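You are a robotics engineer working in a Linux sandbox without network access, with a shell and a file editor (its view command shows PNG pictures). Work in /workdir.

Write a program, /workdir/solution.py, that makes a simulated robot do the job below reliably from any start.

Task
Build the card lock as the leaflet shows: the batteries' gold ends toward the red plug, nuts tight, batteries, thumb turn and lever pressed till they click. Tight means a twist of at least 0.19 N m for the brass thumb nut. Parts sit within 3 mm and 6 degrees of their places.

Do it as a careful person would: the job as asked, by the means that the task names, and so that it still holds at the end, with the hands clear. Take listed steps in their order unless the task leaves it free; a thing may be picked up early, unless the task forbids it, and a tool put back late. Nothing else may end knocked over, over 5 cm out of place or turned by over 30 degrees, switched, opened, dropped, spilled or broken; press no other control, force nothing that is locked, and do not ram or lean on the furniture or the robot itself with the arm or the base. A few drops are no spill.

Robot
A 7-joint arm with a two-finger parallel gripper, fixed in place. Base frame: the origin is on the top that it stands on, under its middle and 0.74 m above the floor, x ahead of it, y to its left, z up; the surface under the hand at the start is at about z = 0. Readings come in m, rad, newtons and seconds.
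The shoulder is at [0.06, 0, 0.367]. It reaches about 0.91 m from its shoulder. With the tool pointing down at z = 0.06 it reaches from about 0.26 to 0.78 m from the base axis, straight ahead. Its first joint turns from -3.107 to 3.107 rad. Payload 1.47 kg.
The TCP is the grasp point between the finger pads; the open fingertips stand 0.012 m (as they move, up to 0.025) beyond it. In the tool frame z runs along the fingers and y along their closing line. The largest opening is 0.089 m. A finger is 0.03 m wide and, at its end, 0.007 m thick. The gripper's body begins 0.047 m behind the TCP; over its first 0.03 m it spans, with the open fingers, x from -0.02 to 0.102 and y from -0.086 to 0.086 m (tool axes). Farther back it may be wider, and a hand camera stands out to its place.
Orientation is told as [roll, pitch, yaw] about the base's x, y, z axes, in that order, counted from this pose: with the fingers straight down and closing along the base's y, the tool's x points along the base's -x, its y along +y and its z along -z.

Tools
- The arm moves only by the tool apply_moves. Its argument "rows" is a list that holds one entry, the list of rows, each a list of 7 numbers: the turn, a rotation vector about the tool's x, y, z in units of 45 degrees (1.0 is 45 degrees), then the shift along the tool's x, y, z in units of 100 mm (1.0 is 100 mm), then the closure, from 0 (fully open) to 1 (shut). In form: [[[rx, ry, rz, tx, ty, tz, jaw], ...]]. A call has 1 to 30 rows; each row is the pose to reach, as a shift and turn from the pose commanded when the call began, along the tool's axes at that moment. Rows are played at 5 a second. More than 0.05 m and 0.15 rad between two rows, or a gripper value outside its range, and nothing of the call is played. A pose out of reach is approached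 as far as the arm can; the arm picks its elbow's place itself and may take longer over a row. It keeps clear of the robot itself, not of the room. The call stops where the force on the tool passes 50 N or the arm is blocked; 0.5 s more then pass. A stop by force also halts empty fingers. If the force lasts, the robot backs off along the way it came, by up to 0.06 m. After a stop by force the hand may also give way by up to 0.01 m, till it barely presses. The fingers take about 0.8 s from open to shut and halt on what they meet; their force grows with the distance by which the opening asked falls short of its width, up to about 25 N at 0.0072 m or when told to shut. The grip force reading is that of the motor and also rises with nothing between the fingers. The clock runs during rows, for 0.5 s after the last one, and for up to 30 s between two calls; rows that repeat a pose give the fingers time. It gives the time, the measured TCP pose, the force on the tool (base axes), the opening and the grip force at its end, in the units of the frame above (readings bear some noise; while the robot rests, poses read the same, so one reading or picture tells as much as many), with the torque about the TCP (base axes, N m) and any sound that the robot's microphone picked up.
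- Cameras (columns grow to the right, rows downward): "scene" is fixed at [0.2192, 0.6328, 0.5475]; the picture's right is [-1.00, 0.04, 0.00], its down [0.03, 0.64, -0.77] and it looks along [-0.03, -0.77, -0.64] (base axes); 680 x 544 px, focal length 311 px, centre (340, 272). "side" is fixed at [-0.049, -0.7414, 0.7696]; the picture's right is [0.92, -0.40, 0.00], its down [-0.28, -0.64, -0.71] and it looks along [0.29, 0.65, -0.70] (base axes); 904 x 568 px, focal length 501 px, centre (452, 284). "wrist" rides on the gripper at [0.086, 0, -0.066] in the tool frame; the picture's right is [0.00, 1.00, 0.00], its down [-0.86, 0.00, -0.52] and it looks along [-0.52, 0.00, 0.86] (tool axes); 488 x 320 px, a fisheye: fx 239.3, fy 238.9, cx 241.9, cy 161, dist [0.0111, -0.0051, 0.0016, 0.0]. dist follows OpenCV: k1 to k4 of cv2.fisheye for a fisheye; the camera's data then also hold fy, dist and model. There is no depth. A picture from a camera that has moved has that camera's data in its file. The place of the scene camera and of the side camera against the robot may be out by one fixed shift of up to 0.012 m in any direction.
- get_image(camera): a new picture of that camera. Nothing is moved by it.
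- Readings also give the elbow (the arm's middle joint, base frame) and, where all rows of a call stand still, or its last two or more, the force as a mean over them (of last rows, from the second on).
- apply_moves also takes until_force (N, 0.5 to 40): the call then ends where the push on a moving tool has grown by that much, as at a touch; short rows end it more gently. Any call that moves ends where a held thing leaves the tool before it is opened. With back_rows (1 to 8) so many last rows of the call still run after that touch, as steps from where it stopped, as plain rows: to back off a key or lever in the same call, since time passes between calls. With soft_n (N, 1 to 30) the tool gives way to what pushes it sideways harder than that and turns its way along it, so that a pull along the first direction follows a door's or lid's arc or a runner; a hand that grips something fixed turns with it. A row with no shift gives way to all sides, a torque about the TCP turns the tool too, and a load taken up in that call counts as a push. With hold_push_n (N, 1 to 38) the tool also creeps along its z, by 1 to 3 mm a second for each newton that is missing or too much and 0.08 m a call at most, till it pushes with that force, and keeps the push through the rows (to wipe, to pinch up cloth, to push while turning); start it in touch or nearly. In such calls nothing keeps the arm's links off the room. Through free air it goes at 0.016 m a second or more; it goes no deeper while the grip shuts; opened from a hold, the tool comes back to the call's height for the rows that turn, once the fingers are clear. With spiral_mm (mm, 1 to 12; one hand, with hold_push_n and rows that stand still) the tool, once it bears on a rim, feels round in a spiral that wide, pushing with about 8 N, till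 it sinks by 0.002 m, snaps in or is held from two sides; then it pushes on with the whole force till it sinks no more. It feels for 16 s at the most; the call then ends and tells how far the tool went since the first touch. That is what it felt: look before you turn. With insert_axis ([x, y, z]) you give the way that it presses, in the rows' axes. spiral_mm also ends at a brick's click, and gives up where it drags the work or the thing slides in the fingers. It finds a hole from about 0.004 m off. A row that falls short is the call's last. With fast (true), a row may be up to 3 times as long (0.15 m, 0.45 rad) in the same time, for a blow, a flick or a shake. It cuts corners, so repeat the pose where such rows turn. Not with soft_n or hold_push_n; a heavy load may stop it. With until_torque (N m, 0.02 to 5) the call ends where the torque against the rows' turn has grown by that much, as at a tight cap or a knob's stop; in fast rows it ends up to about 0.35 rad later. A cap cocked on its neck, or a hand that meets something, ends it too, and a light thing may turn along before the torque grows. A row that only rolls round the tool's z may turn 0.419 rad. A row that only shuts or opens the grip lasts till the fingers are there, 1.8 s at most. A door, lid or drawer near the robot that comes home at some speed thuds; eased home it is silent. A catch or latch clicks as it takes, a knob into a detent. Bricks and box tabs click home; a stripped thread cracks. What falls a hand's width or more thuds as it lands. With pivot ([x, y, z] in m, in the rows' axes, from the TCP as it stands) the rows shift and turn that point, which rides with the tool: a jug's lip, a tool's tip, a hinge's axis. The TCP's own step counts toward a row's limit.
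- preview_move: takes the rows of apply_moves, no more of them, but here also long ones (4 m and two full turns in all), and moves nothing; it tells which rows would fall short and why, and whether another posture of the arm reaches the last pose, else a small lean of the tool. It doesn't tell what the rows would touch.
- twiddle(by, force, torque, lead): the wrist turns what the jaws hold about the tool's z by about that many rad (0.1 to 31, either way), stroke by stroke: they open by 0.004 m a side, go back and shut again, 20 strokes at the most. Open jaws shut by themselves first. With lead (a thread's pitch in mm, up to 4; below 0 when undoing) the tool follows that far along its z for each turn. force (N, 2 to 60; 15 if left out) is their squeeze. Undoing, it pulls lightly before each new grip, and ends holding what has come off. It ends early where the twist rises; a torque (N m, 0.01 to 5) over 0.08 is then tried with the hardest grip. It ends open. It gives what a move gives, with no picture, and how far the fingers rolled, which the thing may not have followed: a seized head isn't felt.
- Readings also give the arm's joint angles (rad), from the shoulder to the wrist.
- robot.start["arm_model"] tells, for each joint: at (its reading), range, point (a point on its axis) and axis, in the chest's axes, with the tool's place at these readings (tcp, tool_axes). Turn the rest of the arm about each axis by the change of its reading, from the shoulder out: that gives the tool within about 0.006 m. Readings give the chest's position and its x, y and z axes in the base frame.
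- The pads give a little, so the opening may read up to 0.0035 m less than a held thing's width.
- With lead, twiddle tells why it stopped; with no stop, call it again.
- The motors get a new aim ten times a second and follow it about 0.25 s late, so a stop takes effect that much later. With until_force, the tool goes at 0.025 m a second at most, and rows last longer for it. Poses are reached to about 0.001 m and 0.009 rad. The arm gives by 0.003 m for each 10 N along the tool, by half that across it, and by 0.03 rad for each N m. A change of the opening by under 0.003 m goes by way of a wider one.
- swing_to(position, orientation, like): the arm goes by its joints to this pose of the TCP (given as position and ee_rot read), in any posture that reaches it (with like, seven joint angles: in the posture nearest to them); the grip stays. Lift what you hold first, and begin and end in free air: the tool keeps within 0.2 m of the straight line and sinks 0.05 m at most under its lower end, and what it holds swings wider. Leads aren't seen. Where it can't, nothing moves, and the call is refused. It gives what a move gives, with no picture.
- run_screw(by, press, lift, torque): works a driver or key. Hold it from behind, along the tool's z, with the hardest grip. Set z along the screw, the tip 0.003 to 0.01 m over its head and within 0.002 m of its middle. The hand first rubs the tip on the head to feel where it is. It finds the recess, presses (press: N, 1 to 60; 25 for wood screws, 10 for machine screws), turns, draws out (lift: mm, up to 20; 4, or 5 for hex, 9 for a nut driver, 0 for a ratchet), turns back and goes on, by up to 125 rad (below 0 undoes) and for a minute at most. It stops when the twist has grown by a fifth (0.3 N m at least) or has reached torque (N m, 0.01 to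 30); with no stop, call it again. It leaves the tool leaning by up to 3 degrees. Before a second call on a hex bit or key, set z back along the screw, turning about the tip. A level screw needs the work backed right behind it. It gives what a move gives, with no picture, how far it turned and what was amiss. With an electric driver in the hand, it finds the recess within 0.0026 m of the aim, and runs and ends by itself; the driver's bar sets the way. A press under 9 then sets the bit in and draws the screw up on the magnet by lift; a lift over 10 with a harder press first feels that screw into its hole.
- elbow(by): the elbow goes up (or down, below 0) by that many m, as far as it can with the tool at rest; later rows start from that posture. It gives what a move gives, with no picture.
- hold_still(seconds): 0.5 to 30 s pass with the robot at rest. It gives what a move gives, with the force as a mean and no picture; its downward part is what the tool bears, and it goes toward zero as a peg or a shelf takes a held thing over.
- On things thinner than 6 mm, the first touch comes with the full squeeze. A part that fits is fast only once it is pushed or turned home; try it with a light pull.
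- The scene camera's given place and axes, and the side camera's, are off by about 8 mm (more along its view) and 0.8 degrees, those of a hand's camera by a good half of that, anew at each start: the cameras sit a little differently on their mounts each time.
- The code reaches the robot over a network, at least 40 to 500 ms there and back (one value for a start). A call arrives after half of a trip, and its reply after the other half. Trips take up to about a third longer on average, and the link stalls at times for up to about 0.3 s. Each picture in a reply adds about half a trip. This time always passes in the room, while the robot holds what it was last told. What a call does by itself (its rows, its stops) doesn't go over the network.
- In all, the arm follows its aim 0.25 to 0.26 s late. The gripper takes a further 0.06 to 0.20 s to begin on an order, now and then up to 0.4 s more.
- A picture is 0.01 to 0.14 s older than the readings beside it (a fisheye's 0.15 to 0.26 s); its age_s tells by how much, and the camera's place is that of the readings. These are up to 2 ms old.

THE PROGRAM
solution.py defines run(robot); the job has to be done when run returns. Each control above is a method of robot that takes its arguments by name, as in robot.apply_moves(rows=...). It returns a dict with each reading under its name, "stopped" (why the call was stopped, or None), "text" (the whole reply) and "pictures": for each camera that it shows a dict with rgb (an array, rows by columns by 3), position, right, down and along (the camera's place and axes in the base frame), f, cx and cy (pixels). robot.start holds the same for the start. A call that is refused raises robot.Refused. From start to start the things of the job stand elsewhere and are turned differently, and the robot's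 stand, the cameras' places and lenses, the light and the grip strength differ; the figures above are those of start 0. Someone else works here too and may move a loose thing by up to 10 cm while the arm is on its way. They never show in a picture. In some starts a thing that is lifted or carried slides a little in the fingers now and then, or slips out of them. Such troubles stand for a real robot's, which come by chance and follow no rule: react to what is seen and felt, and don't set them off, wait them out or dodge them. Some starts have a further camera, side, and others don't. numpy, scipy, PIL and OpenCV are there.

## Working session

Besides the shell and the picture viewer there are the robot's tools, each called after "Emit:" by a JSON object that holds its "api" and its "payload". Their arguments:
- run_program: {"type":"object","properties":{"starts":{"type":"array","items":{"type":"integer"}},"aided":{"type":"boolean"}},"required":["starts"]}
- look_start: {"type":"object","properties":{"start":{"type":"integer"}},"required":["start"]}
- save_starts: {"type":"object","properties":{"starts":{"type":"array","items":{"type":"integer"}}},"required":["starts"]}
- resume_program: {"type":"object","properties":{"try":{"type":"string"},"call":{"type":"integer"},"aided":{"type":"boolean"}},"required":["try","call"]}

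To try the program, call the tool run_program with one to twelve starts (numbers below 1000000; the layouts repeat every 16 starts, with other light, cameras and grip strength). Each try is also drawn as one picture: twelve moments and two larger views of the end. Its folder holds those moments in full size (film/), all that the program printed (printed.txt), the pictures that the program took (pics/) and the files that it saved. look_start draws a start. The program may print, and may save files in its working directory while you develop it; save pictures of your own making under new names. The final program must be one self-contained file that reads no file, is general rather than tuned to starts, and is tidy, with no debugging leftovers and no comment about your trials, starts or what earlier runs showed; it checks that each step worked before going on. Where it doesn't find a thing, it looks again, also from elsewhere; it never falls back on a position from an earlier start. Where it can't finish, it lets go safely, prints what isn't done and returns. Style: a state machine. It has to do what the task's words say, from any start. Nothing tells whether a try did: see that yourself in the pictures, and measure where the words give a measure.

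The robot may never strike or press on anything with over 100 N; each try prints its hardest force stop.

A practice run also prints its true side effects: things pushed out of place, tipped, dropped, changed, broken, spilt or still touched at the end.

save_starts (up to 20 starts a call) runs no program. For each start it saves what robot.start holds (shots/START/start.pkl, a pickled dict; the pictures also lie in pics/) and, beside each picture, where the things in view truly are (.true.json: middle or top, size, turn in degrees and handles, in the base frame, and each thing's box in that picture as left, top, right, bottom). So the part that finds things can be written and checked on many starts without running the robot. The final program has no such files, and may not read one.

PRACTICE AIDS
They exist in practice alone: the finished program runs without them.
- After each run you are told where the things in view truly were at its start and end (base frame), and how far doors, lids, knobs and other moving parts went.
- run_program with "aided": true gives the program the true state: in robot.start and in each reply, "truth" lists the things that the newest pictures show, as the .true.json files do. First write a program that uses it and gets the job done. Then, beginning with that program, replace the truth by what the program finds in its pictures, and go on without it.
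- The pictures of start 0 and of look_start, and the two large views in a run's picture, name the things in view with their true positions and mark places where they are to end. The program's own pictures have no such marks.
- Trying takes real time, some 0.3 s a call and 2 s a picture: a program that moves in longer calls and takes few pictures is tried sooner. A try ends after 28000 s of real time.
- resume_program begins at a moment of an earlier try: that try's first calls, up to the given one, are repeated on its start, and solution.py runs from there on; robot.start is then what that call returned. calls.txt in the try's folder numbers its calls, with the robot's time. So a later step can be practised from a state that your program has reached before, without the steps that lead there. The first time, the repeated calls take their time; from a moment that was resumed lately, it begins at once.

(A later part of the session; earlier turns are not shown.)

```bash
cd /workdir && cat dev/p1_parts.py dev/p3_kin.py
```

```text
# ---------------------------------------------------------------- the things of the job
# Each kind is drawn in its own frame, in mm, with z = 0 at its underside. Once fitted, a part's axes are the lock's:
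# x runs from the battery end to the hub end, y to the side that the lever points to.

# Where the fingers take a part. At yaw 0 they close along its y; tips is their height and gap their room on each side.
# A grip that isn't exact only serves to bring the part to a better place; skew is how far askew it may be taken for that.
Grip = namedtuple("Grip", "x y yaw width tips gap cost skew exact", defaults=(6, 0.0, 0.0, True))


class Kind:
    """A sort of thing: what it looks like, the room it takes, how often its shape repeats in a turn, its grips.
    Its twins are the other poses in which it has much the same colours."""

    def __init__(self, name, looks, hull, repeats=1, grips=(), count=1, twins=()):
        self.name, self.looks, self.hull, self.repeats, self.grips, self.count = name, looks, hull, repeats, grips, count
        self.twins = [np.eye(4), *twins]
        self.corners = np.vstack([carry(solid.T, CUBE * solid.half) for solid in looks])
        self.radius, self.height = norm(self.corners[:, :2]).max(), self.corners[:, 2].max()
        self.is_round = looks[0].is_round and repeats > 2


class Thing:
    """Something in the room; grade tells how good the best view of it was, trust how well it matched there."""

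    def __init__(self, kind, T, grade=np.inf, trust=1.0):
        self.kind, self.T, self.grade, self.trust = kind, T, grade, trust
        self.area, self.visits = 0.0, 0

    @property
    def is_sure(self):
        return self.trust > 1.3 and self.grade > 2.2

    def looks(self):
        return placed(self.kind.looks, self.T)

    def hull(self):
        return placed(self.kind.hull, self.T)


def pair(size):
    return (-size, size)


def all_round(width, tips):
    return [Grip(0, 0, yaw, width, tips) for yaw in np.arange(12) * PI / 12]


STANDOFFS = ((-3, -17), (-3, 17), (19, 17))
BASE = Kind(
    "lock base",
    [box(0, 0, 360, 100, 0, 45, "wood"), box(0, 0, 312.5, 60.8, 45, 47.5, "plate", "t"),
     drum(100, 0, 22.1, 47, 58.4, "hub", "t"), box(100, 0, 8.1, 8.1, 58.4, 58.4, "dark", "t"), box(50, 0, 7, 4, 47, 86)]
    + [drum(x, 0, 9.6, 47, 70.5) for x in pair(143)] + [drum(x, 0, 5.8, 70.5, 89) for x in pair(143)],
    [box(0, 0, 360, 100, 0, 45), box(0, 0, 410, 30, 0, 6), box(0, 0, 312, 60, 45, 47), drum(100, 0, 22, 47, 58),
     box(50, 0, 7, 4, 47, 86), box(50, 0, 33, 27, 47, 52)]
    + [drum(x, 0, 9.6, 47, 70.5) for x in pair(143)] + [drum(x, 0, 5.8, 70.5, 89) for x in pair(143)]
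    + [drum(x, y, 3, 47, 59) for x, y in STANDOFFS] + [drum(x, 0, 4, 47, 56) for x in (-116, -60)])
LEAFLET_SLOPE = np.arctan2(265, 193)
LEAFLET = Kind(
    "leaflet", [Solid(pose(turn=(LEAFLET_SLOPE, 0, 0)) @ flat(0, 0.164, -0.001), (0.21, 0.164, 0.001), False, "paper")],
    [Solid(pose(turn=(LEAFLET_SLOPE, 0, 0)) @ flat(0, 0.164, -0.004), (0.222, 0.167, 0.008)),
     box(0, 130, 440, 220, 0, 25), box(0, 175, 440, 140, 0, 140)])
TRAY = Kind(
    "tray", [box(0, 0, 134, 71, 0, 4, "pine", "t")],
    [box(0, 0, 134, 71, 0, 4)] + [box(x, y, 7, 3, 4, 7) for x in pair(22.5) + pair(59) for y in pair(13.7) + pair(31)], 2)
BLOCK = Kind(
    "spindle's block",
    [box(0, 0, 35.7, 35.7, 0, 18, "pine", "ts"), box(0, 0, 8, 8, 18, 50)],
    [box(0, 0, 36, 36, 0, 19), box(0, 0, 8, 8, 0, 50)], 4)
MOTOR = Kind(
    "motor unit",
    [box(0, 0, 25.8, 41.6, 0, 18, "white", "ts"), drum(0, 0, 9, 18, 18, "dark", "t")]
    + [drum(0, y, 10, 18, 18.7, "steel", "t") for y in pair(13.5)],
    [box(0, 0, 26, 42, 0, 18.5)], 2, [Grip(0, 0, 0, 41.6, 5, skew=0.25), Grip(0, 0, PI / 2, 26, 7.5, 6, 0.2, 0.4)])
SPINDLE = Kind(
    "spindle", [box(0, 0, 8, 8, 0, 44, "steel", "s"), box(0, 0, 5, 5, 44, 46, "steel")], [box(0, 0, 8, 8, 0, 46)], 4,
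    [Grip(0, 0, yaw, 8, 24, 10) for yaw in (0, PI / 2)])
CAM = Kind(
    "cam", [drum(0, 0, 31.8, 0, 11, "brass", "ts"), box(0, 0, 8.6, 8.6, 11, 11, "dark", "t")],
    [drum(0, 0, 32, 0, 11)], 4, all_round(31.8, 2.5), twins=[flat(0, 0, 0, k * PI / 12) for k in range(1, 6)])
BOARD = Kind(
    "reader board",
    [box(0, 0, 34, 46.4, 0, 1.4, "green", "t"), box(0, 0, 16, 18, 1.6, 14, "steel", "t"),
     box(10, -17, 10, 8, 1.6, 7, "white", "t")] + [drum(x - 8, y, 4.5, 1.6, 1.6, None, "t") for x, y in STANDOFFS],
    [box(0, 0, 34, 46, 0, 2), box(0, 0, 16, 18, 0, 14), box(10, -17, 10, 8, 0, 7)], 1,
    [Grip(0, 0, PI / 2, 16, 8.5), Grip(0, 0, 0, 18, 8.5, 6, 0.1)])
HOLDER = Kind(
    "battery holder",
    [box(0, 0, 111.4, 52.3, 0, 2.8, "black", "t"), box(49.8, 0, 5.8, 8.2, 3, 15.6, "red", "t")]
    + [box(x, 0, 2, 52.3, 3, 17, "black", "t") for x in pair(54.7)]
    + [box(x, y, 5.5, 3, 3, 12, "black") for x in (-45, -9, 9, 45) for y in (-24, -6, 6, 24)],
    [box(0, 0, 112, 52, 0, 3), box(0, 0, 23.5, 52, 0, 13)] + [box(x, 0, 14, 52, 0, 16.6) for x in pair(49)], 1,
    [Grip(0, 0, 0, 52, 1.5), Grip(0, 0, PI / 2, 23.5, 4.5, 5, 0.3, exact=False)])
BATTERY = Kind(
    "battery", [rod((-24.7, 0, 7), (9.7, 0, 7), 13.6, "blue", "sbt"), rod((9.7, 0, 7), (23.4, 0, 7), 13.6, "brass", "st")],
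    [rod((-25, 0, 7), (25, 0, 7), 14)], 1,
    [Grip(0, 0, 0, 14, 4.5, skew=0.7), Grip(0, 0, 0, 14, 4.5, 3, 0.5, 0.4)]
    + [Grip(x, 0, 0, 14, 3, 3, 0.6, 0.3, False) for x in pair(20)], 4)
COVER = Kind(
    "cover",
    [box(0, 0, 312, 60, 0, 27, "grey", "t"), box(-60, 0, 89, 43.5, 27, 27, "label", "t"),
     drum(50, 0, 8.6, 27, 27, "dark", "t"), drum(100, 0, 12.5, 27, 27, "dark", "t")]
    + [drum(x, 0, 6.2, 27, 27, "dark", "t") for x in pair(143)],
    [box(0, 0, 312, 60, 0, 27)], 1, [Grip(x, 0, 0, 60, 9, 5, abs(x) / 40) for x in (0, -15, 15)])
NUT = Kind(
    "nut", [drum(0, 0, 24.6, 0, 13.6, "brass", "ts"), drum(0, 0, 5.8, 13.6, 13.6, "dark", "t")],
    [drum(0, 0, 24.5, 0, 14)], 24, all_round(24.5, 3), 2)
THUMB_TURN = Kind(
    "thumb turn", [drum(0, 0, 21.7, 0, 15.5, "steel", "ts"), box(0, 0, 9.4, 30, 15.5, 27, "steel", "t")],
    [drum(0, 0, 22, 0, 15.5), box(0, 0, 9, 32, 15.5, 28.5)], 2, [Grip(0, 0, PI / 2, 9, 16.5, 8)])
LEVER = Kind(
    "lever",
    [drum(0, 0, 24, 0, 38, "steel", "s"), drum(0, 0, 21, 38, 39.7, "steel", "t"),
     rod((0, 12, 30), (0, 100, 30), 15.8, "steel", "s"), drum(0, 105, 15, 0, 33, "steel")],
    [drum(0, 0, 24, 0, 40), rod((0, 0, 30), (0, 113, 30), 16), drum(0, 105, 16, 0, 32)], 1,
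    [Grip(0, y, PI / 2, 16, 21, 8, abs(y - 40) / 40) for y in (40, 32, 55)], twins=[flat(0, 0.101, 0, PI), flat(0, 0.004), flat(0, -0.004)])

# The leaflet's steps: a part, its seat on the lock, and how far above that it first meets the lock.
Step = namedtuple("Step", "kind seat rise")
STEPS = ([Step(MOTOR, flat(0.05, 0, 0.0475), 0.039), Step(SPINDLE, flat(0.1, 0, 0.047), 0.011),
          Step(CAM, flat(0.1, 0, 0.058), 0.035), Step(BOARD, flat(0.008, 0, 0.052), 0.008),
          Step(HOLDER, flat(-0.074, 0, 0.0475), 0.009)]
         + [Step(BATTERY, flat(-0.074 + x, y, 0.05), 0.012) for x in pair(0.027) for y in pair(0.015)]
         + [Step(COVER, flat(0, 0, 0.0475), 0.046)]
         + [Step(NUT, flat(x, 0, 0.0745), 0.015) for x in pair(0.143)]
         + [Step(THUMB_TURN, flat(0.05, 0, 0.0745), 0.012), Step(LEVER, flat(0.1, 0, 0.0745), 0.019)])


# ---------------------------------------------------------------- the robot's body

SHOULDER = np.array([0.06, 0.0, 0.367])
UPPER_ARM = np.array([0.0525, 0.0, 0.293])
FOREARM = np.array([-0.0775, 0.0, 0.3425])
WRIST_TO_TCP = np.array([-0.076, 0.0, 0.247])
JOINT_LOW = np.array([-2.9, -1.5, -2.9, 0.6, -2.98, -1.2, -2.95])
JOINT_HIGH = np.array([2.9, 1.9, 2.9, 3.1, 2.98, 2.0, 2.95])
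WIDEST = 0.0887
STAND = [box(0, 43, 277, 347, 68, 102), drum(0, 0, 226, 0, 70), drum(60, 0, 130, 100, 114),
         drum(60, 0, 104, 100, 270), drum(60, 0, 140, 270, 430), drum(-90, 170, 90, 100, 1500)]


def about(axis, angles):
    """Rotation matrices about the y (1) or the z axis (2)."""
    c, s = np.cos(angles), np.sin(angles)
    R = np.zeros(np.shape(angles) + (3, 3))
    i, j = (axis + 1) % 3, (axis + 2) % 3
    R[..., axis, axis], R[..., i, i], R[..., j, j], R[..., j, i], R[..., i, j] = 1, c, c, s, -s
    return R


def links(q):
    """For rows of joint angles: the elbow, the wrist, the forearm's axes and the tool's pose."""
    upper = about(2, q[:, 0]) @ about(1, q[:, 1]) @ about(2, q[:, 2])
    fore = upper @ about(1, q[:, 3])
    hand = fore @ about(2, q[:, 4]) @ about(1, q[:, 5])
    elbow = SHOULDER + upper @ UPPER_ARM
    wrist = elbow + fore @ FOREARM
    T = np.tile(np.eye(4), (len(q), 1, 1))
    T[:, :3, :3], T[:, :3, 3] = hand @ about(2, q[:, 6] + PI), wrist + hand @ WRIST_TO_TCP
    return elbow, wrist, fore, T


def postures(T):
    """The joint angles that give this tool pose, one row for each of many places of the elbow."""
    def axes(a, b):
        return np.stack([a, b, np.cross(a, b)], -1)

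    def unit(vectors):
        return vectors / (norm(vectors)[:, None] + 1e-12)

    q7 = np.tile(np.linspace(JOINT_LOW[6], JOINT_HIGH[6], 170), 2)
    side = np.repeat([1.0, -1.0], len(q7) // 2)
    hand = T[:3, :3] @ about(2, -q7 - PI)
    reach = T[:3, 3] - hand @ WRIST_TO_TCP - SHOULDER
    bend = (norm(reach) ** 2 - UPPER_ARM @ UPPER_ARM - FOREARM @ FOREARM) / (2 * norm(UPPER_ARM) * norm(FOREARM))
    q4 = np.arccos(bend.clip(-1, 1)) + np.arctan2(*UPPER_ARM[::2]) - np.arctan2(*FOREARM[::2])
    own_line, own_forearm = unit(UPPER_ARM + about(1, q4) @ FOREARM), about(1, q4)[:, :, 2]
    along = (own_line * own_forearm).sum(1)
    own_aside = own_forearm - along[:, None] * own_line
    line, hinge = unit(reach), hand[:, :, 1]
    slant = (line * hinge).sum(1)
    square = hinge - slant[:, None] * line
    swivel = -along * slant / (norm(own_aside) * norm(square) + 1e-12)
    aside = (swivel[:, None] * unit(square)
             + (side * np.sqrt(1 - swivel.clip(-1, 1) ** 2))[:, None] * np.cross(line, unit(square)))
    upper = axes(line, aside) @ axes(own_line, unit(own_aside)).transpose(0, 2, 1)
    wrist = (upper @ about(1, q4)).transpose(0, 2, 1) @ hand
    q = np.stack([np.arctan2(upper[:, 1, 2], upper[:, 0, 2]), np.arccos(upper[:, 2, 2].clip(-1, 1)),
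                  np.arctan2(upper[:, 2, 1], -upper[:, 2, 0]), q4, np.arctan2(-wrist[:, 0, 1], wrist[:, 1, 1]),
                  np.arctan2(-wrist[:, 2, 0], wrist[:, 2, 2]), q7], 1)[(abs(bend) < 1) & (abs(swivel) < 1)]
    mirrored = q.copy()
    mirrored[:, [0, 2]], mirrored[:, 1] = wrap(q[:, [0, 2]] + PI), -q[:, 1]
    q = np.vstack([q, mirrored])
    return q[((q >= JOINT_LOW) & (q <= JOINT_HIGH)).all(1)]


def strain(q):
    """How far postures are from the plain one, with the elbow up and the joints clear of their ends."""
    room = np.minimum(q - JOINT_LOW, JOINT_HIGH - q)
    return 0.6 * abs(q[:, 2]) + 0.4 * abs(q[:, 4]) + (1 - room / [.3, .3, .3, .1, .3, .3, .4]).clip(0).sum(1) * 0.5


def fingertip(width):
    """How far the fingertips stand beyond the TCP at this opening."""
    return np.sqrt(0.055 ** 2 - (width / 2 - 0.0089) ** 2) - 0.030


def finger_balls(width):
    """The fingers as balls, in the tool's frame."""
    pad, tip = width / 2 / MM, fingertip(width) / MM
    rows = [(x, pad + 3.5, tip - back, 3.5) for x in (-13, -6.5, 0, 6.5, 13) for back in (3.5, 12)]
    rows += [(x, pad + 6, tip - back, 6) for x in (-10, 0, 10) for back in (22, 32)]
    rows += [(x, pad + out, tip - back, size) for x in (-7, 7) for out, back, size in ((10, 46, 10), (26, 61, 16))]
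    rows += [(0, (pad + 26 + 35) / 2, (tip - 61 - 91) / 2, 21)]
    return np.vstack([rows, np.array(rows) * [1, -1, 1, 1]]) * MM


BODY_BALLS = np.array([(0, 20, -70, 20), (0, -20, -70, 20), (0, 18, -107, 36), (0, -18, -107, 36), (0, 0, -140, 45),
                       (0, 0, -180, 45), (0, 0, -225, 50), (-48, 0, -120, 25), (-48, 0, -145, 25), (93, 0, -79, 25),
                       (65, 0, -108, 15), (0, 46, -145, 38), (0, -46, -145, 38)]) * MM


def hand_balls(width):
    return np.vstack([finger_balls(width), BODY_BALLS])


def balls_at(T, balls):
    """The balls carried by one pose or by a stack of them."""
    centres = balls[:, :3] @ np.swapaxes(T[..., :3, :3], -1, -2) + T[..., None, :3, 3]
    return np.concatenate([centres, np.broadcast_to(balls[:, 3:], centres.shape[:-1] + (1,))], -1)


def arm_balls(q):
    """The forearm and the wrist as balls, for rows of joint angles."""
    elbow, wrist, fore, _ = links(q)
    centres = np.stack([elbow, wrist - 0.24 * fore[:, :, 2], wrist - 0.16 * fore[:, :, 2],
                        wrist - 0.08 * fore[:, :, 2], wrist], 1)
    sizes = np.broadcast_to(np.array([0.07, 0.05, 0.05, 0.055, 0.06])[:, None], (len(q), 5, 1))
    return np.concatenate([centres, sizes], -1)


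def gaps(q, balls, solids):
    """For rows of joint angles: the least gap to the robot's own body, and that to the solids."""
    moving = np.concatenate([balls_at(links(q)[3], balls), arm_balls(q)], 1)
    housing = SHOULDER + 0.05 * about(2, q[:, 0])[:, :, 1]
    own = (norm(moving[..., :3] - housing[:, None]) - moving[..., 3]).min(1) - 0.06
    return np.minimum(own, clearance(moving, STAND)), clearance(moving, solids)


def best_posture(T, balls, solids, near=None, margin=0.004):
    """The easiest posture for this pose (or the nearest to a given one) that keeps clear, and its cost."""
    q = postures(T)
    if len(q):
        costs = strain(q) if near is None else norm(q - near) + 0.3 * strain(q)
        order = np.argsort(costs)
        for batch in (order[:6], order[6::3]):
            if len(batch):
                own, _ = gaps(q[batch], balls, [])
                good = (own > margin) & (clearance(arm_balls(q[batch]), solids) > 0.015)
                if good.any():
                    return q[batch[good.argmax()]], costs[batch[good.argmax()]]
    return None, np.inf


def sweep_is_clear(a, b, balls, solids, margin):
    """Whether the straight way in joint space keeps clear; close to its ends it may be as tight as they are."""
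    count = int(norm((b - a) * [1, 1, 0.7, 0.8, 0.4, 0.5, 0.3]) / 0.03) + 3
    share = np.linspace(0, 1, count)
    q = a + share[:, None] * (b - a)
    own, other = gaps(q, balls, solids)
    eased = 0.002 * np.arange(count)
    for gap, wanted in ((own, 0.01), (other, margin)):
        if (gap < np.minimum(wanted, np.minimum(gap[0] + eased, gap[-1] + eased[::-1]) - 0.004)).any():
            return False
    return bool((links(q)[3][:, 2, 2] < -0.35).all())


def route(start, goal, balls, solids, margin=0.022):
    """Postures that lead from start to goal on clear straight ways, or None."""
    if sweep_is_clear(start, goal, balls, solids, margin):
        return [goal]
    ends = links(np.array([start, goal]))[3]
    nodes = [start, goal]

    def add(T, near):
        q, _ = best_posture(T, balls, solids, near, 0.012)
        if q is not None and gaps(q[None], balls, solids)[1][0] > margin:
            nodes.append(q)

    for q, T in zip((start, goal), ends):
        out = (T[:3, 3] - SHOULDER) * [1, 1, 0]
        for rise in (0.0, 0.04, 0.09, 0.16, 0.26):
            for radius in {norm(out), np.clip(norm(out), 0.25, 0.55), 0.33}:
                add(shifted(T, rise * UP + out * (radius / norm(out) - 1)), q)
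    for share in (0.25, 0.5, 0.75):
        T = links((start + share * (goal - start))[None])[3][0]
        for height in (0.16, 0.25, 0.35):
            add(shifted(T, (height - T[2, 3]) * UP), start + share * (goal - start))
    for azimuth, height, roll in itertools.product((-1.0, 0.0, 1.0), (0.2, 0.33), (-2, 0, 2)):
        add(flat(0.06, 0, height, azimuth) @ flat(0.33, 0, 0, PI + roll) @ FINGERS_DOWN, None)
    nodes = np.array(nodes)
    lengths = norm((nodes[:, None] - nodes) * [1, 1.5, 0.7, 1.5, 0.4, 0.5, 0.2]) + 0.25
    checked = set()
    for _ in range(400):
        total, before = dijkstra(lengths, indices=1, return_predecessors=True)
        if not np.isfinite(total[0]):
            break
        path = [0]
        while path[-1] != 1:
            path.append(before[path[-1]])
        for i, j in zip(path, path[1:]):
            if (i, j) not in checked and not sweep_is_clear(nodes[i], nodes[j], balls, solids, margin):
                lengths[i, j] = lengths[j, i] = np.inf
                break
            checked.add((i, j))
        else:
            return list(nodes[path[1:]])
    return None
```

```bash
cd /workdir && cat dev/p2_view.py dev/p2_fit.py dev/p2_find.py
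```

```text
# ---------------------------------------------------------------- the hand camera

class Camera:
    """The fisheye on the hand. Its place on the tool is refined on the lock base."""

    def __init__(self, reading):
        picture = reading["pictures"]["wrist"]
        place = np.eye(4)
        axes = np.array([picture["right"], picture["down"], picture["along"]]).T
        place[:3, :3], place[:3, 3] = Rotation.from_matrix(axes).as_matrix(), picture["position"]
        self.mount = inverse(tool_pose(reading)) @ place
        self.focal = np.array([picture["f"], picture["fy"]])
        self.centre = np.array([picture["cx"], picture["cy"]]) - 0.5
        self.dist = np.append(np.array(picture["dist"])[::-1], 1)
        self.size = np.array(picture["rgb"].shape[1::-1])
        pixels = np.stack(np.meshgrid(*map(np.arange, self.size)), -1)
        offsets = (pixels - self.centre) / self.focal
        angle = norm(offsets)
        for _ in range(4):
            angle = norm(offsets) / np.polyval(self.dist, angle ** 2)
        self.rays = np.dstack([offsets * (np.sin(angle) / (norm(offsets) + 1e-9))[..., None], np.cos(angle)])
        self.table_tone = None
        self.field = (angle < 1.0) & (pixels > 2).all(-1) & (pixels < self.size - [3, 24]).all(-1)

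    def project(self, points):
        """Pixels of points that are given in the camera's frame."""
        aside = norm(points[..., :2]) + 1e-12
        angle = np.arctan2(aside, points[..., 2])
        scale = angle * np.polyval(self.dist, np.minimum(angle, 1.4) ** 2) / aside
        return points[..., :2] * scale[..., None] * self.focal + self.centre

    def free_field(self, width):
        """The pixels that show the room and not the fingers."""
        pad, tip = width / 2 / MM, fingertip(width) / MM
        mask = self.field.astype(np.uint8)
        for side in (-1, 1):
            for half, inner, outer, front, back in ((16.5, 0, 8, 0, 20), (16.5, 0, 13, 14, 45), (20, -8, 42, 42, 70)):
                corners = itertools.product(pair(half), side * (pad + np.array([inner - 0.5, outer])),
                                            (tip - front + 0.5, tip - back))
                pixels = self.project(carry(inverse(self.mount), np.array(list(corners)) * MM))
                cv2.fillConvexPoly(mask, cv2.convexHull(pixels.round().astype(np.int32)), 0)
        return cv2.erode(mask, np.ones((5, 5), np.uint8)) > 0


def sample(image, pixels, method=cv2.INTER_LINEAR):
    """The image's values at these pixels, interpolated."""
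    shape = pixels.shape[:-1]
    count = int(np.prod(shape))
    grid = np.zeros((count // 4096 + 1, 4096 if count > 4096 else max(count, 1), 2), np.float32)
    grid.reshape(-1, 2)[:count] = pixels.reshape(-1, 2)
    values = cv2.remap(image, grid, None, method, borderMode=cv2.BORDER_REPLICATE)
    return values.reshape((-1,) + image.shape[2:])[:count].reshape(shape + image.shape[2:])


class View:
    """One picture of the hand camera, with the pose of the tool."""

    def __init__(self, camera, rgb, tool, width):
        self.camera, self.rgb, self.tool = camera, rgb, tool
        self.free = camera.free_field(width)
        self.soft = cv2.GaussianBlur(np.sqrt(rgb.astype(np.float32)), (0, 0), 0.6)
        logs = np.log(cv2.GaussianBlur(rgb.astype(np.float32), (0, 0), 0.8) + 6)
        self.tones = np.dstack([logs[..., 0] - logs[..., 1], logs[..., 2] - logs[..., 1], logs[..., 1]])

    @cached_property
    def colours(self):
        return colours_of(self.tones - self.camera.table_tone, self.free, self.rgb)

    @property
    def place(self):
        return self.tool @ self.camera.mount

    @property
    def eye(self):
        return self.place[:3, 3]

    def project(self, points):
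        return self.camera.project(carry(inverse(self.place), points))

    def shows(self, pixels):
        column, row = np.moveaxis(np.clip(pixels.round(), 0, self.camera.size - 1).astype(int), -1, 0)
        return self.free[row, column]

    def ground(self, height):
        """Where each pixel's ray meets the level plane at this height."""
        rays = self.camera.rays @ self.place[:3, :3].T
        return self.eye + rays * ((height - self.eye[2]) / np.minimum(rays[..., 2:], -0.02))


# ---------------------------------------------------------------- fitting a shape to the edges in pictures

ON_TABLE = (0.01, 0.01, 0, 0, 0, 0.3)  # how far a pose may be off: three shifts and three turns in its own frame
Fit = namedtuple("Fit", "T match count spread")  # match is the share of its `count` edge points that the pictures show


def edge_offsets(view, pixels, normals, reach):
    """How far along its normal the picture's edge lies from each pixel, and how plainly it shows (0 to 1)."""
    steps = np.arange(-reach - 1, reach + 1.01, 0.5)
    grid = (pixels[:, None, None] + steps[:, None, None] * normals[:, None, None]
            + np.array([[-1], [0], [1]]) * (normals[:, None, None, ::-1] * [1, -1]))
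    profile = sample(view.soft, grid, cv2.INTER_CUBIC).mean(2)
    slope = norm(profile[:, 2:] - profile[:, :-2])
    inner = slope[:, 1:-1]
    peaks = inner * (inner >= slope[:, 2:]) * (inner > slope[:, :-2]) * np.exp(-(steps[2:-2] / reach) ** 2)
    rows, best = np.arange(len(pixels)), peaks.argmax(1)
    before, top, after = (slope[rows, best + k] for k in range(3))
    between = 0.25 * ((before - after) / np.minimum(before - 2 * top + after, -1e-6)).clip(-2, 2)
    return steps[2:-2][best] + between, np.clip(top / 0.6, 0, 1) * (peaks.max(1) > 0.1)


def seen_edges(looks, T, view, others):
    """The shape's edge points that the view shows (in the shape's frame), their pixels and the normals there."""
    eye = carry(inverse(T), view.eye)
    outlines = [solid.outline(eye, 2.5 * norm(eye - solid.T[:3, 3]) / view.camera.focal[0]) for solid in looks]
    points, ways = (np.vstack(column) for column in zip(*outlines))
    pixels = view.project(carry(T, points))
    along = view.project(carry(T, points + ways * MM)) - pixels
    keep = view.shows(pixels) & (norm(along) > 0.2) & ~hidden(points, eye, looks)
    keep &= ~hidden(carry(T, points), view.eye, others)
    return points[keep], pixels[keep], along[keep, ::-1] * [1, -1] / norm(along[keep])[:, None]


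def refine(looks, T, views, slack=ON_TABLE, reaches=(4, 3, 2, 2, 1.5), others=(), mount_slack=(0,) * 6):
    """Fits the pose, and with mount_slack the camera's place on the hand too, to the edges in the views."""
    camera, slack = views[0].camera, np.r_[slack, mount_slack]
    free, moved = np.flatnonzero(slack), np.zeros(12)
    first, mount = T, camera.mount
    for reach in reaches:
        slopes, offsets, plain = [], [], []
        for view in views:
            points, pixels, normals = seen_edges(looks, T, view, others)
            if len(points):
                nudged = [view.camera.project(carry(inverse(view.place @ pose(d[6:9], d[9:])) @ T @ pose(d[:3], d[3:6]),
                                                    points)) for d in np.eye(12)[free] * 1e-5]
                slopes.append(((np.array(nudged) - pixels) * normals).sum(-1).T * 1e5 * slack[free])
                offset, shown = edge_offsets(view, pixels, normals, reach)
                offsets.append(offset)
                plain.append(shown)
        if not slopes:
            return Fit(T, 0.0, 0, slack[:6])
        slopes, offsets, plain = np.vstack(slopes), np.concatenate(offsets), np.concatenate(plain)
        misses = offsets
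        for _ in range(5):
            weights = plain / (1 + (misses / (reach / 4)) ** 2) / (reach / 4) ** 2
            covariance = np.linalg.inv((slopes.T * weights) @ slopes + np.eye(len(free)))
            step = covariance @ (slopes.T @ (weights * offsets) - moved[free] / slack[free])
            misses = offsets - slopes @ step
        moved[free] += step * slack[free]
        T, camera.mount = first @ pose(moved[:3], moved[3:6]), mount @ pose(moved[6:9], moved[9:])
    spread = np.zeros(12)
    spread[free] = np.sqrt(covariance.diagonal()) * slack[free]
    return Fit(T, float(np.mean(np.minimum(plain * 2.5, 1) / (1 + (misses / 0.75) ** 4))), len(misses), spread[:6])


# ---------------------------------------------------------------- finding things by their colours

# How much each colour in a picture speaks for or against each paint of a shape.
COLOURS = ("table", "shade", "grey", "black", "blue", "green", "red", "brass", "brown", "glare")
PAINTS = {"steel": (-0.4, 0.3, 1, -0.3, -1, -1, -1, -1, -0.3, 0.8),
          "white": (-0.7, 0, 1, -1, -1, -0.5, -1, -1, -1, 0.8),
          "grey": (-0.7, 0.1, 1, 0, -1, -1, -1, -1, -0.5, 0.8),
          "mirror": (0, 0.3, 0.4, 0, -1, -1, -1, -1, 0, 0.3),
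          "plate": (-1, -0.5, 1, 0.8, 0, -1, -1, -1, -1, 0.5),
          "black": (-1, -0.2, 0.5, 1, -0.5, -0.5, 0, -1, -0.5, 0),
          "label": (-2, -1, -0.5, 2, -2, 2, -2, -2, -1, -0.5),
          "dark": (-0.3, 0.5, 0, 1, -1, -1, -1, 0.3, 0.5, -0.5),
          "blue": (-0.7, -0.3, 0.1, 0.2, 1, -1, -1, -1, -1, 0),
          "green": (-0.7, -0.3, -0.2, 0, -1, 1, -1, -1, -1, 0),
          "red": (-1, -1, -1, -1, -1, -1, 8, -1, 0, -1),
          "brass": (-0.7, -0.1, -0.7, -0.3, -1, -1, -0.5, 1, 0.2, 0.8),
          "hub": (-2, -2, -4, -1, -4, -4, -4, 8, 0, 4),
          "wood": (-1, 0.1, -0.7, -0.3, -1, -1, 0, 0, 1, -1),
          "pine": (-0.7, 0, -0.7, -1, -1, -1, -1, 0, 1, -0.5)}
Sighting = namedtuple("Sighting", "T score share area")  # score is about 1 at best; share is how much of the thing shows


def ramp(values, low, high):
    return np.clip((values - low) / (high - low), 0, 1)


def table_tone(views):
    """The commonest warm tone in these pictures."""
    tones = np.vstack([view.tones[view.free] for view in views])
    tones = tones[(tones[:, 2] > np.percentile(tones[:, 2], 30)) & (tones[:, 0] - tones[:, 1] > 0.1)]
    apart = tones[::len(tones) // 300, None, :2] - tones[::len(tones) // 3000, :2]
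    tone = tones[::len(tones) // 300][(norm(apart) < 0.03).sum(1).argmax()]
    return np.median(tones[norm(tones[:, :2] - tone[:2]) < 0.04], 0)


def colours_of(tones, free, rgb):
    """Each pixel's shares of the COLOURS, from its tones as against the table's."""
    def smooth(image):
        small = cv2.resize(image, None, fx=1 / 8, fy=1 / 8, interpolation=cv2.INTER_AREA)
        return cv2.resize(cv2.GaussianBlur(small, (0, 0), 4), image.shape[::-1])

    red, blue, light = np.moveaxis(tones, -1, 0)
    plain = ((np.hypot(red, blue) < 0.05) & (light > -0.7) & free).astype(np.float32)
    red, blue, light = (tone - smooth(tone * plain) / (smooth(plain) + 0.01) for tone in (red, blue, light))
    cool = ramp(blue - red, 0.04, 0.13)
    claims = {"blue": ramp(blue - red, 0.5, 0.7) * ramp(blue, 0.2, 0.35),
              "green": ramp(-red, 0.17, 0.3), "red": ramp(red + 0.4 * blue, 0.25, 0.5),
              "brass": np.maximum(ramp(-blue, 0.27, 0.42), ramp(-blue, 0.03, 0.15) * ramp(light, 0.2, 0.35)),
              "glare": ramp(rgb[..., :2].min(-1).astype(np.float32), 235, 250),
              "black": np.maximum(cool * ramp(-light, 0.6, 0.95), ramp(-light, 1.3, 1.7)), "grey": cool,
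              "brown": ramp(red + 0.35 * blue, 0.025, 0.055), "shade": ramp(-light, 0.12, 0.3), "table": 1}
    left, shares = np.ones_like(red), {}
    for colour, claim in claims.items():
        shares[colour] = left * claim
        left = left - shares[colour]
    return np.dstack([shares[colour] for colour in COLOURS]).astype(np.float32)


def painted(looks, eye, points):
    """The paint that the ray through each point meets first. Upright grey faces mirror the table."""
    paints, nearest = np.full(points.shape[:-1], "", "U6"), np.full(points.shape[:-1], np.inf)
    for k, solid in enumerate(looks):
        depth = solid.entry(eye, points, -0.01 * MM * (k + 1))
        front = depth < nearest
        paints[front], nearest[front] = solid.paint or "mirror", depth[front]
        if solid.paint in ("steel", "white", "grey") and solid.T[2, 2] > 0.99:
            heights = eye[2] + (points[..., 2] - eye[2]) * np.minimum(depth, 9)
            paints[front & (heights < solid.T[2, 3] + solid.half[2] - 2 * MM)] = "mirror"
    return paints


def level_grid(centre, height, cell, count):
    ticks = np.arange(-count, count + 1) * cell
    return np.dstack([*np.meshgrid(centre[0] + ticks, centre[1] + ticks), np.full((len(ticks),) * 2, height)])


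def search(kind, view, near, reach, others=(), turn=PI, height=None):
    """The pose within `reach` and `turn` of `near` in which the kind's paints agree best with the picture."""
    height = near[2, 3] + (0.7 * kind.height if height is None else height)
    slant = norm(view.eye[:2] - near[:2, 3]) / max(view.eye[2] - height, 0.03)
    size = kind.radius + min(0.7 * kind.height * (slant + 0.2), 0.5 * kind.radius + 0.01) + 0.004
    cell = max(size / (30 if turn > 1 else 70), reach / 25, 0.7 * norm(view.eye - near[:3, 3]) / view.camera.focal[0])
    count, spare = int(size / cell) + 2, int(np.ceil(reach / cell))
    window = level_grid(near[:2, 3], height, cell, count + spare)
    pixels = view.project(window)
    usable = view.shows(pixels) & ~hidden(window, view.eye, others, 0, 9)
    colours = sample(view.colours, pixels) * usable[..., None]
    votes = {paint: colours @ np.float32(row) for paint, row in PAINTS.items()}
    main = kind.looks[0].paint
    spill = -0.7 * colours @ np.float32(np.array(PAINTS[main]) == 1)
    grid = window[spare:len(window) - spare, spare:len(window) - spare]
    period = min(2 * turn, 2 * PI / kind.repeats)
    steps = 1 if kind.is_round else int(period * kind.radius / (3 * cell)) + 1
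    best = (-np.inf, None)
    for yaw in (np.arange(steps) - (steps - 1) / 2) * period / steps:
        T = near @ flat(0, 0, 0, yaw)
        paints = painted(kind.looks, carry(inverse(T), view.eye), carry(inverse(T), grid))
        body = (paints != "").astype(np.float32)
        wider = cv2.dilate(body, np.ones((5, 5)))
        total = cv2.matchTemplate(spill, wider - body, cv2.TM_CCORR)
        for paint in {solid.paint or "mirror" for solid in kind.looks} | {"mirror"}:
            total += cv2.matchTemplate(votes[paint], (paints == paint).astype(np.float32), cv2.TM_CCORR)
        if total.max() > best[0]:
            row, column = np.unravel_index(total.argmax(), total.shape)
            shown = usable[row:row + len(grid), column:column + len(grid)] * wider
            worth = (shown * body * np.where(paints == "mirror", 0.3, 1)).sum()
            best = (total.max(), Sighting(shifted(T, np.array([column - spare, row - spare, 0]) * cell),
                                          total.max() / max(worth, 1), shown.sum() / max(wider.sum(), 1), worth * cell ** 2))
    return best[1]


def blobs(view, colour, ground, mask):
    """The patches of a colour within the mask: the area, the middle and the reach of each on the table."""
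    mask = (mask & (view.colours[..., COLOURS.index(colour)] > 0.5)).astype(np.uint8)
    labels, count = ndimage.label(cv2.morphologyEx(mask, cv2.MORPH_CLOSE, np.ones((3, 3))))
    area = norm(ground - view.eye) ** 3 / view.eye[2] / view.camera.focal.prod()
    found = []
    for label, size in enumerate(ndimage.sum(area, labels, range(1, count + 1)), 1):
        if size > 20 * MM ** 2:
            inside = labels == label
            middle = np.average(ground[inside], 0, area[inside])
            found.append((size, middle, norm(ground[inside] - middle).max()))
    return found
```

```bash
cd /workdir && cat dev/p2_scene.py dev/p3_plan.py dev/p4_arm.py
```

```text
# ---------------------------------------------------------------- what is known of the room

# The colour that gives each kind away, and the least and the most of it that is seen, in mm2.
TELLTALES = ((TRAY, "brown", 3000, 16000), (BLOCK, "brown", 400, 4500), (COVER, "grey", 5000, 60000),
             (HOLDER, "red", 20, 400), (HOLDER, "black", 1500, 12000), (LEVER, "grey", 500, 7000),
             (BOARD, "green", 150, 2500), (BATTERY, "blue", 100, 3500), (MOTOR, "grey", 400, 5000),
             (THUMB_TURN, "grey", 80, 3000), (CAM, "brass", 350, 3000), (NUT, "brass", 120, 3000),
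             (CAM, "glare", 300, 1500), (NUT, "glare", 150, 1000), (THUMB_TURN, "glare", 100, 1000),
             (MOTOR, "glare", 300, 2000))
SURE = 1.4  # the trust at which a thing's kind is beyond doubt
BROWN = COLOURS.index("brown")


class Scene:
    """The table, the things on it, and the lock with what has been fitted to it."""

    def __init__(self):
        self.things, self.fitted, self.base, self.leaflet = [], [], None, None
        self.table = np.zeros((0, 2), np.float32)

    @property
    def facing(self):
        """The lock's frame, turned so that its y points away from the robot."""
        return self.base.T @ flat(0, 0, 0, PI * (self.base.T[:2, 1] @ self.base.T[:2, 3] < 0))

    def everything(self):
        return self.things + self.fitted + [thing for thing in (self.base, self.leaflet) if thing]

    def hulls(self, *without):
        return [solid for thing in self.everything() if thing not in without for solid in thing.hull()]

    def obstacles(self, *without):
        """The things and the wall behind the table."""
        if self.base is None:
            return []
        far = carry(inverse(self.facing), np.c_[self.table, np.zeros(len(self.table))])[:, 1].max()
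        return self.hulls(*without) + [box(0, far / MM + 500, 4000, 1000, -100, 1500).placed(self.facing)]

    def covers(self, *without):
        """What may stand in the way of a view."""
        return STAND + self.hulls(*without, *self.of_kind(TRAY))

    def of_kind(self, kind):
        return sorted((thing for thing in self.things if thing.kind is kind), key=lambda thing: -thing.trust)

    def on_table(self, point, margin=0.0):
        return cv2.pointPolygonTest(self.table / np.float32(MM), tuple(point[:2] / MM), True) > margin / MM

    def map_table(self, view):
        ground = view.ground(0.0)
        mask = (view.colours[..., 0] > 0.8) & view.free & (norm(ground - view.eye) < 2.6 * view.eye[2])
        labels, count = ndimage.label(cv2.erode(mask.astype(np.uint8), np.ones((5, 5))))
        large = np.bincount(labels.ravel()) > 2500
        points = np.vstack([self.table, ground[large[labels] & (labels > 0), :2].astype(np.float32)])
        if len(points):
            self.table = cv2.convexHull(points)[:, 0]

    def find_base(self, view):
        ground = view.ground(0.0)
        for size, middle, _ in blobs(view, "brown", ground, view.free & ~hidden(ground, view.eye, STAND)):
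            if size > 0.008 and self.on_table(middle):
                seen = search(BASE, view, flat(*middle[:2]), 0.2, STAND, height=0.045)
                seen = search(BASE, view, seen.T, 0.02, STAND, 0.1, 0.045)
                grade = seen.score * seen.share
                if seen.score > 0.6 and seen.share > 0.6 and (self.base is None or grade > self.base.grade):
                    self.base = Thing(BASE, seen.T, grade)

    def find_leaflet(self, views):
        """The sheet stands behind the lock; its pose is where its rim parts paper from table in all the views."""
        rim = np.array([(x, 0, 0, 1) for x in np.linspace(-0.19, 0.19, 20)]
                       + [(side * 0.21, y, -side, 0) for side in (-1, 1) for y in np.linspace(0.01, 0.1, 10)])
        sheet = pose(turn=(LEAFLET_SLOPE, 0, 0))
        T = self.facing @ flat(0, 0.22)
        for step in (0.016, 0.004, 0.001):
            inside, outside = (carry(sheet, np.c_[rim[:, :2] + way * (step + 0.001) * rim[:, 2:], 0 * rim[:, 0]])
                               for way in (1, -1))
            ticks = np.arange(-4, 5) * step
            wide = np.arange(-14, 15) * step if step > 0.01 else ticks
            poses = np.array([T @ flat(x, y, 0, yaw) for x in wide for y in wide[abs(wide) < 0.15] for yaw in ticks * 4])
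            total = np.zeros(len(poses))
            for view in views:
                pixels = [view.project(balls_at(poses, np.c_[points, points[:, 0]])[..., :3]) for points in (inside, outside)]
                paper = [sample(view.colours[..., COLOURS.index("grey")], place) for place in pixels]
                total += ((paper[0] - paper[1]) * view.shows(pixels[0]) * view.shows(pixels[1])).sum(1)
            T = poses[total.argmax()]
        self.leaflet = Thing(LEAFLET, T) if total.max() > 10 else None

    def observe(self, view):
        """Checks the loose things that are known against the view, and adds those that are new."""
        self.map_table(view)
        offers, tried = self.recheck(view), set()
        while self.take_best(offers + self.discover(view, tried)):
            offers = []

    def recheck(self, view):
        """Forgets what is gone and updates what shows better than before; returns the things that are now in doubt."""
        doubtful = []
        for thing in list(self.things):
            if view.shows(view.project(carry(thing.T, thing.kind.corners))).mean() > 0.4:
                others = self.covers(thing)
                seen = search(thing.kind, view, thing.T, 0.008, others, 0.15)
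                if seen.share > 0.5 and seen.score < 0.1:
                    self.things.remove(thing)
                elif seen.share > 0.5 and grade_of(seen, view) > thing.grade:
                    turned = search(thing.kind, view, thing.T @ flat(0, 0, 0, PI), 0.008, others, 0.15)
                    if thing.kind.repeats == 1 and turned.score > seen.score:
                        seen, thing.T = turned, turned.T
                    fresh = self.examine(thing.kind, seen, view, others, thing.T)
                    if fresh.trust > min(SURE, thing.trust) - 0.25:
                        thing.T, thing.grade, thing.trust = fresh.T, fresh.grade, fresh.trust
                        thing.area = fresh.area
                    if fresh.trust < SURE:
                        self.things.remove(thing)
                        doubtful += [thing] * bool(seen.score > 0.3)
        return doubtful

    def discover(self, view, tried):
        """Tries each kind on the patches of its colour that nothing explains."""
        ground, others, found = view.ground(0.0), self.covers(), []
        mask = view.free & (norm(ground - view.eye) < min(0.62, 2.2 * view.eye[2]))
        mask[mask] = ~hidden(ground[mask], view.eye, others, -3 * MM)
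        for tray in self.of_kind(TRAY):
            mask[mask] = ~(hidden(ground[mask], view.eye, tray.hull(), -3 * MM) & (view.colours[mask][:, BROWN] > 0.5))
        patches = {colour: blobs(view, colour, ground, mask) for colour in COLOURS[2:]}
        for kind, colour, least, most in TELLTALES:
            for size, middle, reach in patches[colour]:
                key = (kind, colour, *(middle / 0.004).round())
                if least < size / MM ** 2 < most and key not in tried and self.on_table(middle, 0.01):
                    tried.add(key)
                    middle = middle + (view.eye - middle) * 0.7 * kind.height / view.eye[2]
                    seen = search(kind, view, flat(*middle[:2]), max(0.6 * reach, kind.radius), others)
                    if seen.score > 0.2 and seen.share > 0.5:
                        seen = search(kind, view, seen.T, 0.005, others, 0.15)
                        if seen.score > 0.4 and seen.share > 0.6:
                            found.append(self.examine(kind, seen, view, others))
        return found

    @staticmethod
    def examine(kind, seen, view, others, *guesses):
        fit = max((refine(kind.looks, T, [view], (0.003, 0.003, 0, 0, 0, 0.15), (4, 3, 2, 1.5), others)
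                   for T in [seen.T @ twin for twin in kind.twins] + list(guesses)), key=lambda fit: fit.match)
        thing = Thing(kind, fit.T if fit.match > 0.3 else seen.T, grade_of(seen, view), min(seen.score, 0.8) + fit.match)
        thing.area = seen.area * seen.score
        return thing

    def take_best(self, offers):
        """Adds the things that match best, the large before the small, where there is room for them."""
        count, known = 0, list(self.things)
        for thing in sorted(offers, key=lambda thing: -thing.trust - 0.25 * np.log(thing.area)):
            clashes = [other for other in self.things if overlap(thing, other)]
            if thing.trust > 0.95 and all(other in known and other.area < 0.5 * thing.area for other in clashes):
                self.things = [other for other in self.things if other not in clashes] + [thing]
                count += 1
        return count


def grade_of(seen, view):
    return seen.share ** 2 / norm(view.eye - seen.T[:3, 3])


def overlap(a, b):
    """Whether two things would fill the same room. Things may lie on the tray."""
    if (a.kind is TRAY) != (b.kind is TRAY) and BLOCK not in (a.kind, b.kind):
        return False
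    cores = [np.vstack([carry(solid.T, CUBE * solid.half * 0.4) for solid in thing.hull()]) for thing in (a, b)]
    return any((solid.distance(core) < 0).any() for thing, core in zip((b, a), cores) for solid in thing.hull())


# ---------------------------------------------------------------- choosing a grasp

BACK_OFF = 0.06
Grasp = namedtuple("Grasp", "hold width opening cost")  # hold is the tool's pose in the part's frame


def grasp_from(grip, flip, lean=0.0, shift=0.0, skew=0.0):
    """The grip, leaning about the closing line with the fingers' lowest corner a little past the part's middle."""
    corner = np.sign(lean) * 0.016
    lowest = np.sign(lean) * max(0.002, 0.016 - 0.02 * abs(lean)) + shift
    hold = (flat(grip.x * MM, grip.y * MM, grip.tips * MM, grip.yaw + flip + skew) @ pose((lowest, 0, 0), (0, lean, 0))
            @ flat(-corner, 0, fingertip(grip.width * MM)) @ FINGERS_DOWN)
    opening = grip.width / np.cos(skew) + (32 + 2 * abs(shift) / MM) * np.tan(abs(skew)) + 2 * grip.gap
    cost = grip.cost + 2 * abs(lean) + 2 * abs(skew) + 80 * abs(shift)
    return Grasp(hold, grip.width * MM, min(WIDEST, opening * MM), cost)


def exact_grasps(kind):
    """The upright grasps, with which a part can be fitted."""
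    found = [grasp_from(grip, flip) for grip in kind.grips if grip.exact for flip in (0, PI)]
    return sorted(found, key=lambda grasp: grasp.cost)


def rough_grasps(kind, rng):
    """Many grasps that are good enough to bring a part to a better place."""
    found = [grasp_from(grip, flip, lean) for grip in kind.grips for flip in (0, PI)
             for lean in np.linspace(-0.8, 0.8, 9)]
    for _ in range(2500):
        grip = kind.grips[rng.integers(len(kind.grips))]
        lean, shift, skew = rng.uniform(-1, 1, 3) * (0.9, 0.012 if grip.skew else 0.003, grip.skew)
        found.append(grasp_from(grip, PI * rng.integers(2), lean, shift, skew))
    return sorted(found, key=lambda grasp: grasp.cost)


def part_balls(kind, hold):
    """A held part as balls, in the tool's frame."""
    rows = []
    for solid in placed(kind.hull, inverse(hold)):
        size = max(solid.half.min(), 0.004)
        ticks = [np.linspace(-1, 1, int(np.ceil(half / size - 1.01)) + 1) * max(half - size, 0) for half in solid.half]
        rows += [(*centre, size * 1.15) for centre in carry(solid.T, list(itertools.product(*ticks)))]
    return np.array(rows)


def backed_off(T, distance=BACK_OFF):
    return T @ flat(0, 0, -distance)


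def way_in(T, entry, width, solids):
    """The posture at `entry` from which a straight move reaches T, and its cost; None if that way isn't clear."""
    balls = hand_balls(width)
    stack = np.array([shifted(T, (entry[:3, 3] - T[:3, 3]) * share) for share in (0, 0.15, 0.4, 0.7, 1)])
    own = clearance(balls_at(stack, balls), STAND).min()
    if own < 0.004:
        return None, np.inf
    fingers = clearance(balls_at(stack, balls[:-len(BODY_BALLS)]), solids).min()
    body = clearance(balls_at(stack, BODY_BALLS), solids).min()
    if fingers < 0.0005 or body < 0.006:
        return None, np.inf
    q, cost = best_posture(T, balls, solids)
    if q is None:
        return None, np.inf
    first, _ = best_posture(entry, balls, solids, q, 0.008)
    if first is None or abs(first - q)[[1, 3, 4, 5]].max() > 0.8:
        return None, np.inf
    return first, cost + 200 * max(0, 0.004 - fingers) + 30 * max(0, 0.02 - body) + 100 * max(0, 0.015 - own)


def seats_of(step, lock):
    return [lock @ step.seat @ flat(0, 0, 0, 2 * PI * k / step.kind.repeats) for k in range(step.kind.repeats)]


def nearest_twin(kind, T, near):
    """Of the poses that look just like T, the one closest to `near`."""
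    period = 2 * PI / kind.repeats
    return T @ flat(0, 0, 0, wrap(yaw_of(T) - yaw_of(near), period) - (yaw_of(T) - yaw_of(near)))


def centred(kind, held, grasp):
    """A part's pose in the hand once the pads have pushed it to their middle and, if it has flats, squared it."""
    meant = inverse(grasp.hold)
    out = held.copy() if kind is CAM else pose(held[:3, 3], turn_of(meant))
    out[1, 3] = meant[1, 3]
    return out


def azimuth_of(point):
    return np.arctan2(point[1] - SHOULDER[1], point[0] - SHOULDER[0])


def spots_in_reach():
    """A grid of the places on the table where a part could be fetched."""
    spots = level_grid(SHOULDER, 0.005, 0.025, 32).reshape(-1, 3)
    return spots[(norm(spots - SHOULDER) < 0.88) & (spots[:, 0] > -0.2) & (STAND[1].distance(spots) > 0.005)]


# ---------------------------------------------------------------- driving the arm

class Setback(Exception):
    """A move or a check didn't work out."""


class Arm:
    """The robot's controls in terms of poses. `aim` is the pose commanded, `at` the pose measured."""

    def __init__(self, robot):
        self.robot, self.jaw, self.heard = robot, 0.0, ""
        self.note(robot.start)
        self.aim = self.at.copy()

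    def note(self, reply):
        self.at, self.q = tool_pose(reply), np.array(reply["joint angles"])
        self.width, self.force = reply["grip_width"], np.array(reply["ft_force"])
        self.stopped, self.text = reply["stopped"], reply["text"]
        self.fell_short = any("out of reach" in name for name in reply)
        self.heard += " ".join(str(value) for name, value in reply.items() if "sound" in name or "heard" in name)

    def call(self, control, **arguments):
        try:
            self.note(getattr(self.robot, control)(**arguments))
        except self.robot.Refused as refusal:
            raise Setback(f"{control} was refused: {refusal}") from None

    def move(self, T, step=0.015, rest=1, **options):
        """Goes straight to the pose; tells whether it got there without a stop."""
        way = inverse(self.aim) @ T
        turn, shift = turn_of(way), way[:3, 3]
        count = max(1, int(np.ceil(max(norm(shift) / step, norm(turn) / 0.1))))
        done = min(count, 30 - rest)
        rows = [[*(turn * k / count / (PI / 4)).tolist(), *(shift * k / count / 0.1).tolist(), self.jaw]
                for k in range(1, done + 1)]
        self.call("apply_moves", rows=[rows + rows[-1:] * rest], **options)
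        if self.stopped or self.fell_short or "hold_push_n" in options:
            self.aim = self.at.copy()
            if self.fell_short:
                raise Setback("a pose was out of reach")
            return not self.stopped
        self.aim = self.aim @ pose(shift * done / count, turn * done / count)
        return done == count or self.move(T, step, rest, **options)

    def must_move(self, T, **options):
        if not self.move(T, **options):
            raise Setback(f"the hand was stopped: {self.stopped}")

    def corrected(self, T, gain=0.8):
        """The pose to command for T, given how far the hand now lies off its aim."""
        off = inverse(self.at) @ self.aim
        return T @ pose(gain * off[:3, 3].clip(-0.003, 0.003), gain * turn_of(off).clip(-0.02, 0.02))

    def swing(self, goal):
        """Goes straight through joint space, in pieces short enough to leave the robot no choice of way."""
        start = self.q
        count = int(abs(goal - start)[:6].max() / 1.2) + 1
        for q in (start + (goal - start) * k / count for k in range(1, count + 1)):
            T = links(q[None])[3][0]
            self.call("swing_to", position=T[:3, 3].tolist(), orientation=angles_of(T).tolist(), like=q.tolist())
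            self.aim = self.at.copy() if self.stopped else T
            if self.stopped:
                raise Setback(f"the arm was stopped: {self.stopped}")

    def open_to(self, width):
        self.jaw = float(np.clip(1 - width / WIDEST, 0, 1))
        self.move(self.aim, rest=1)

    def picture(self):
        return self.robot.get_image(camera="wrist")["pictures"]["wrist"]["rgb"]
```

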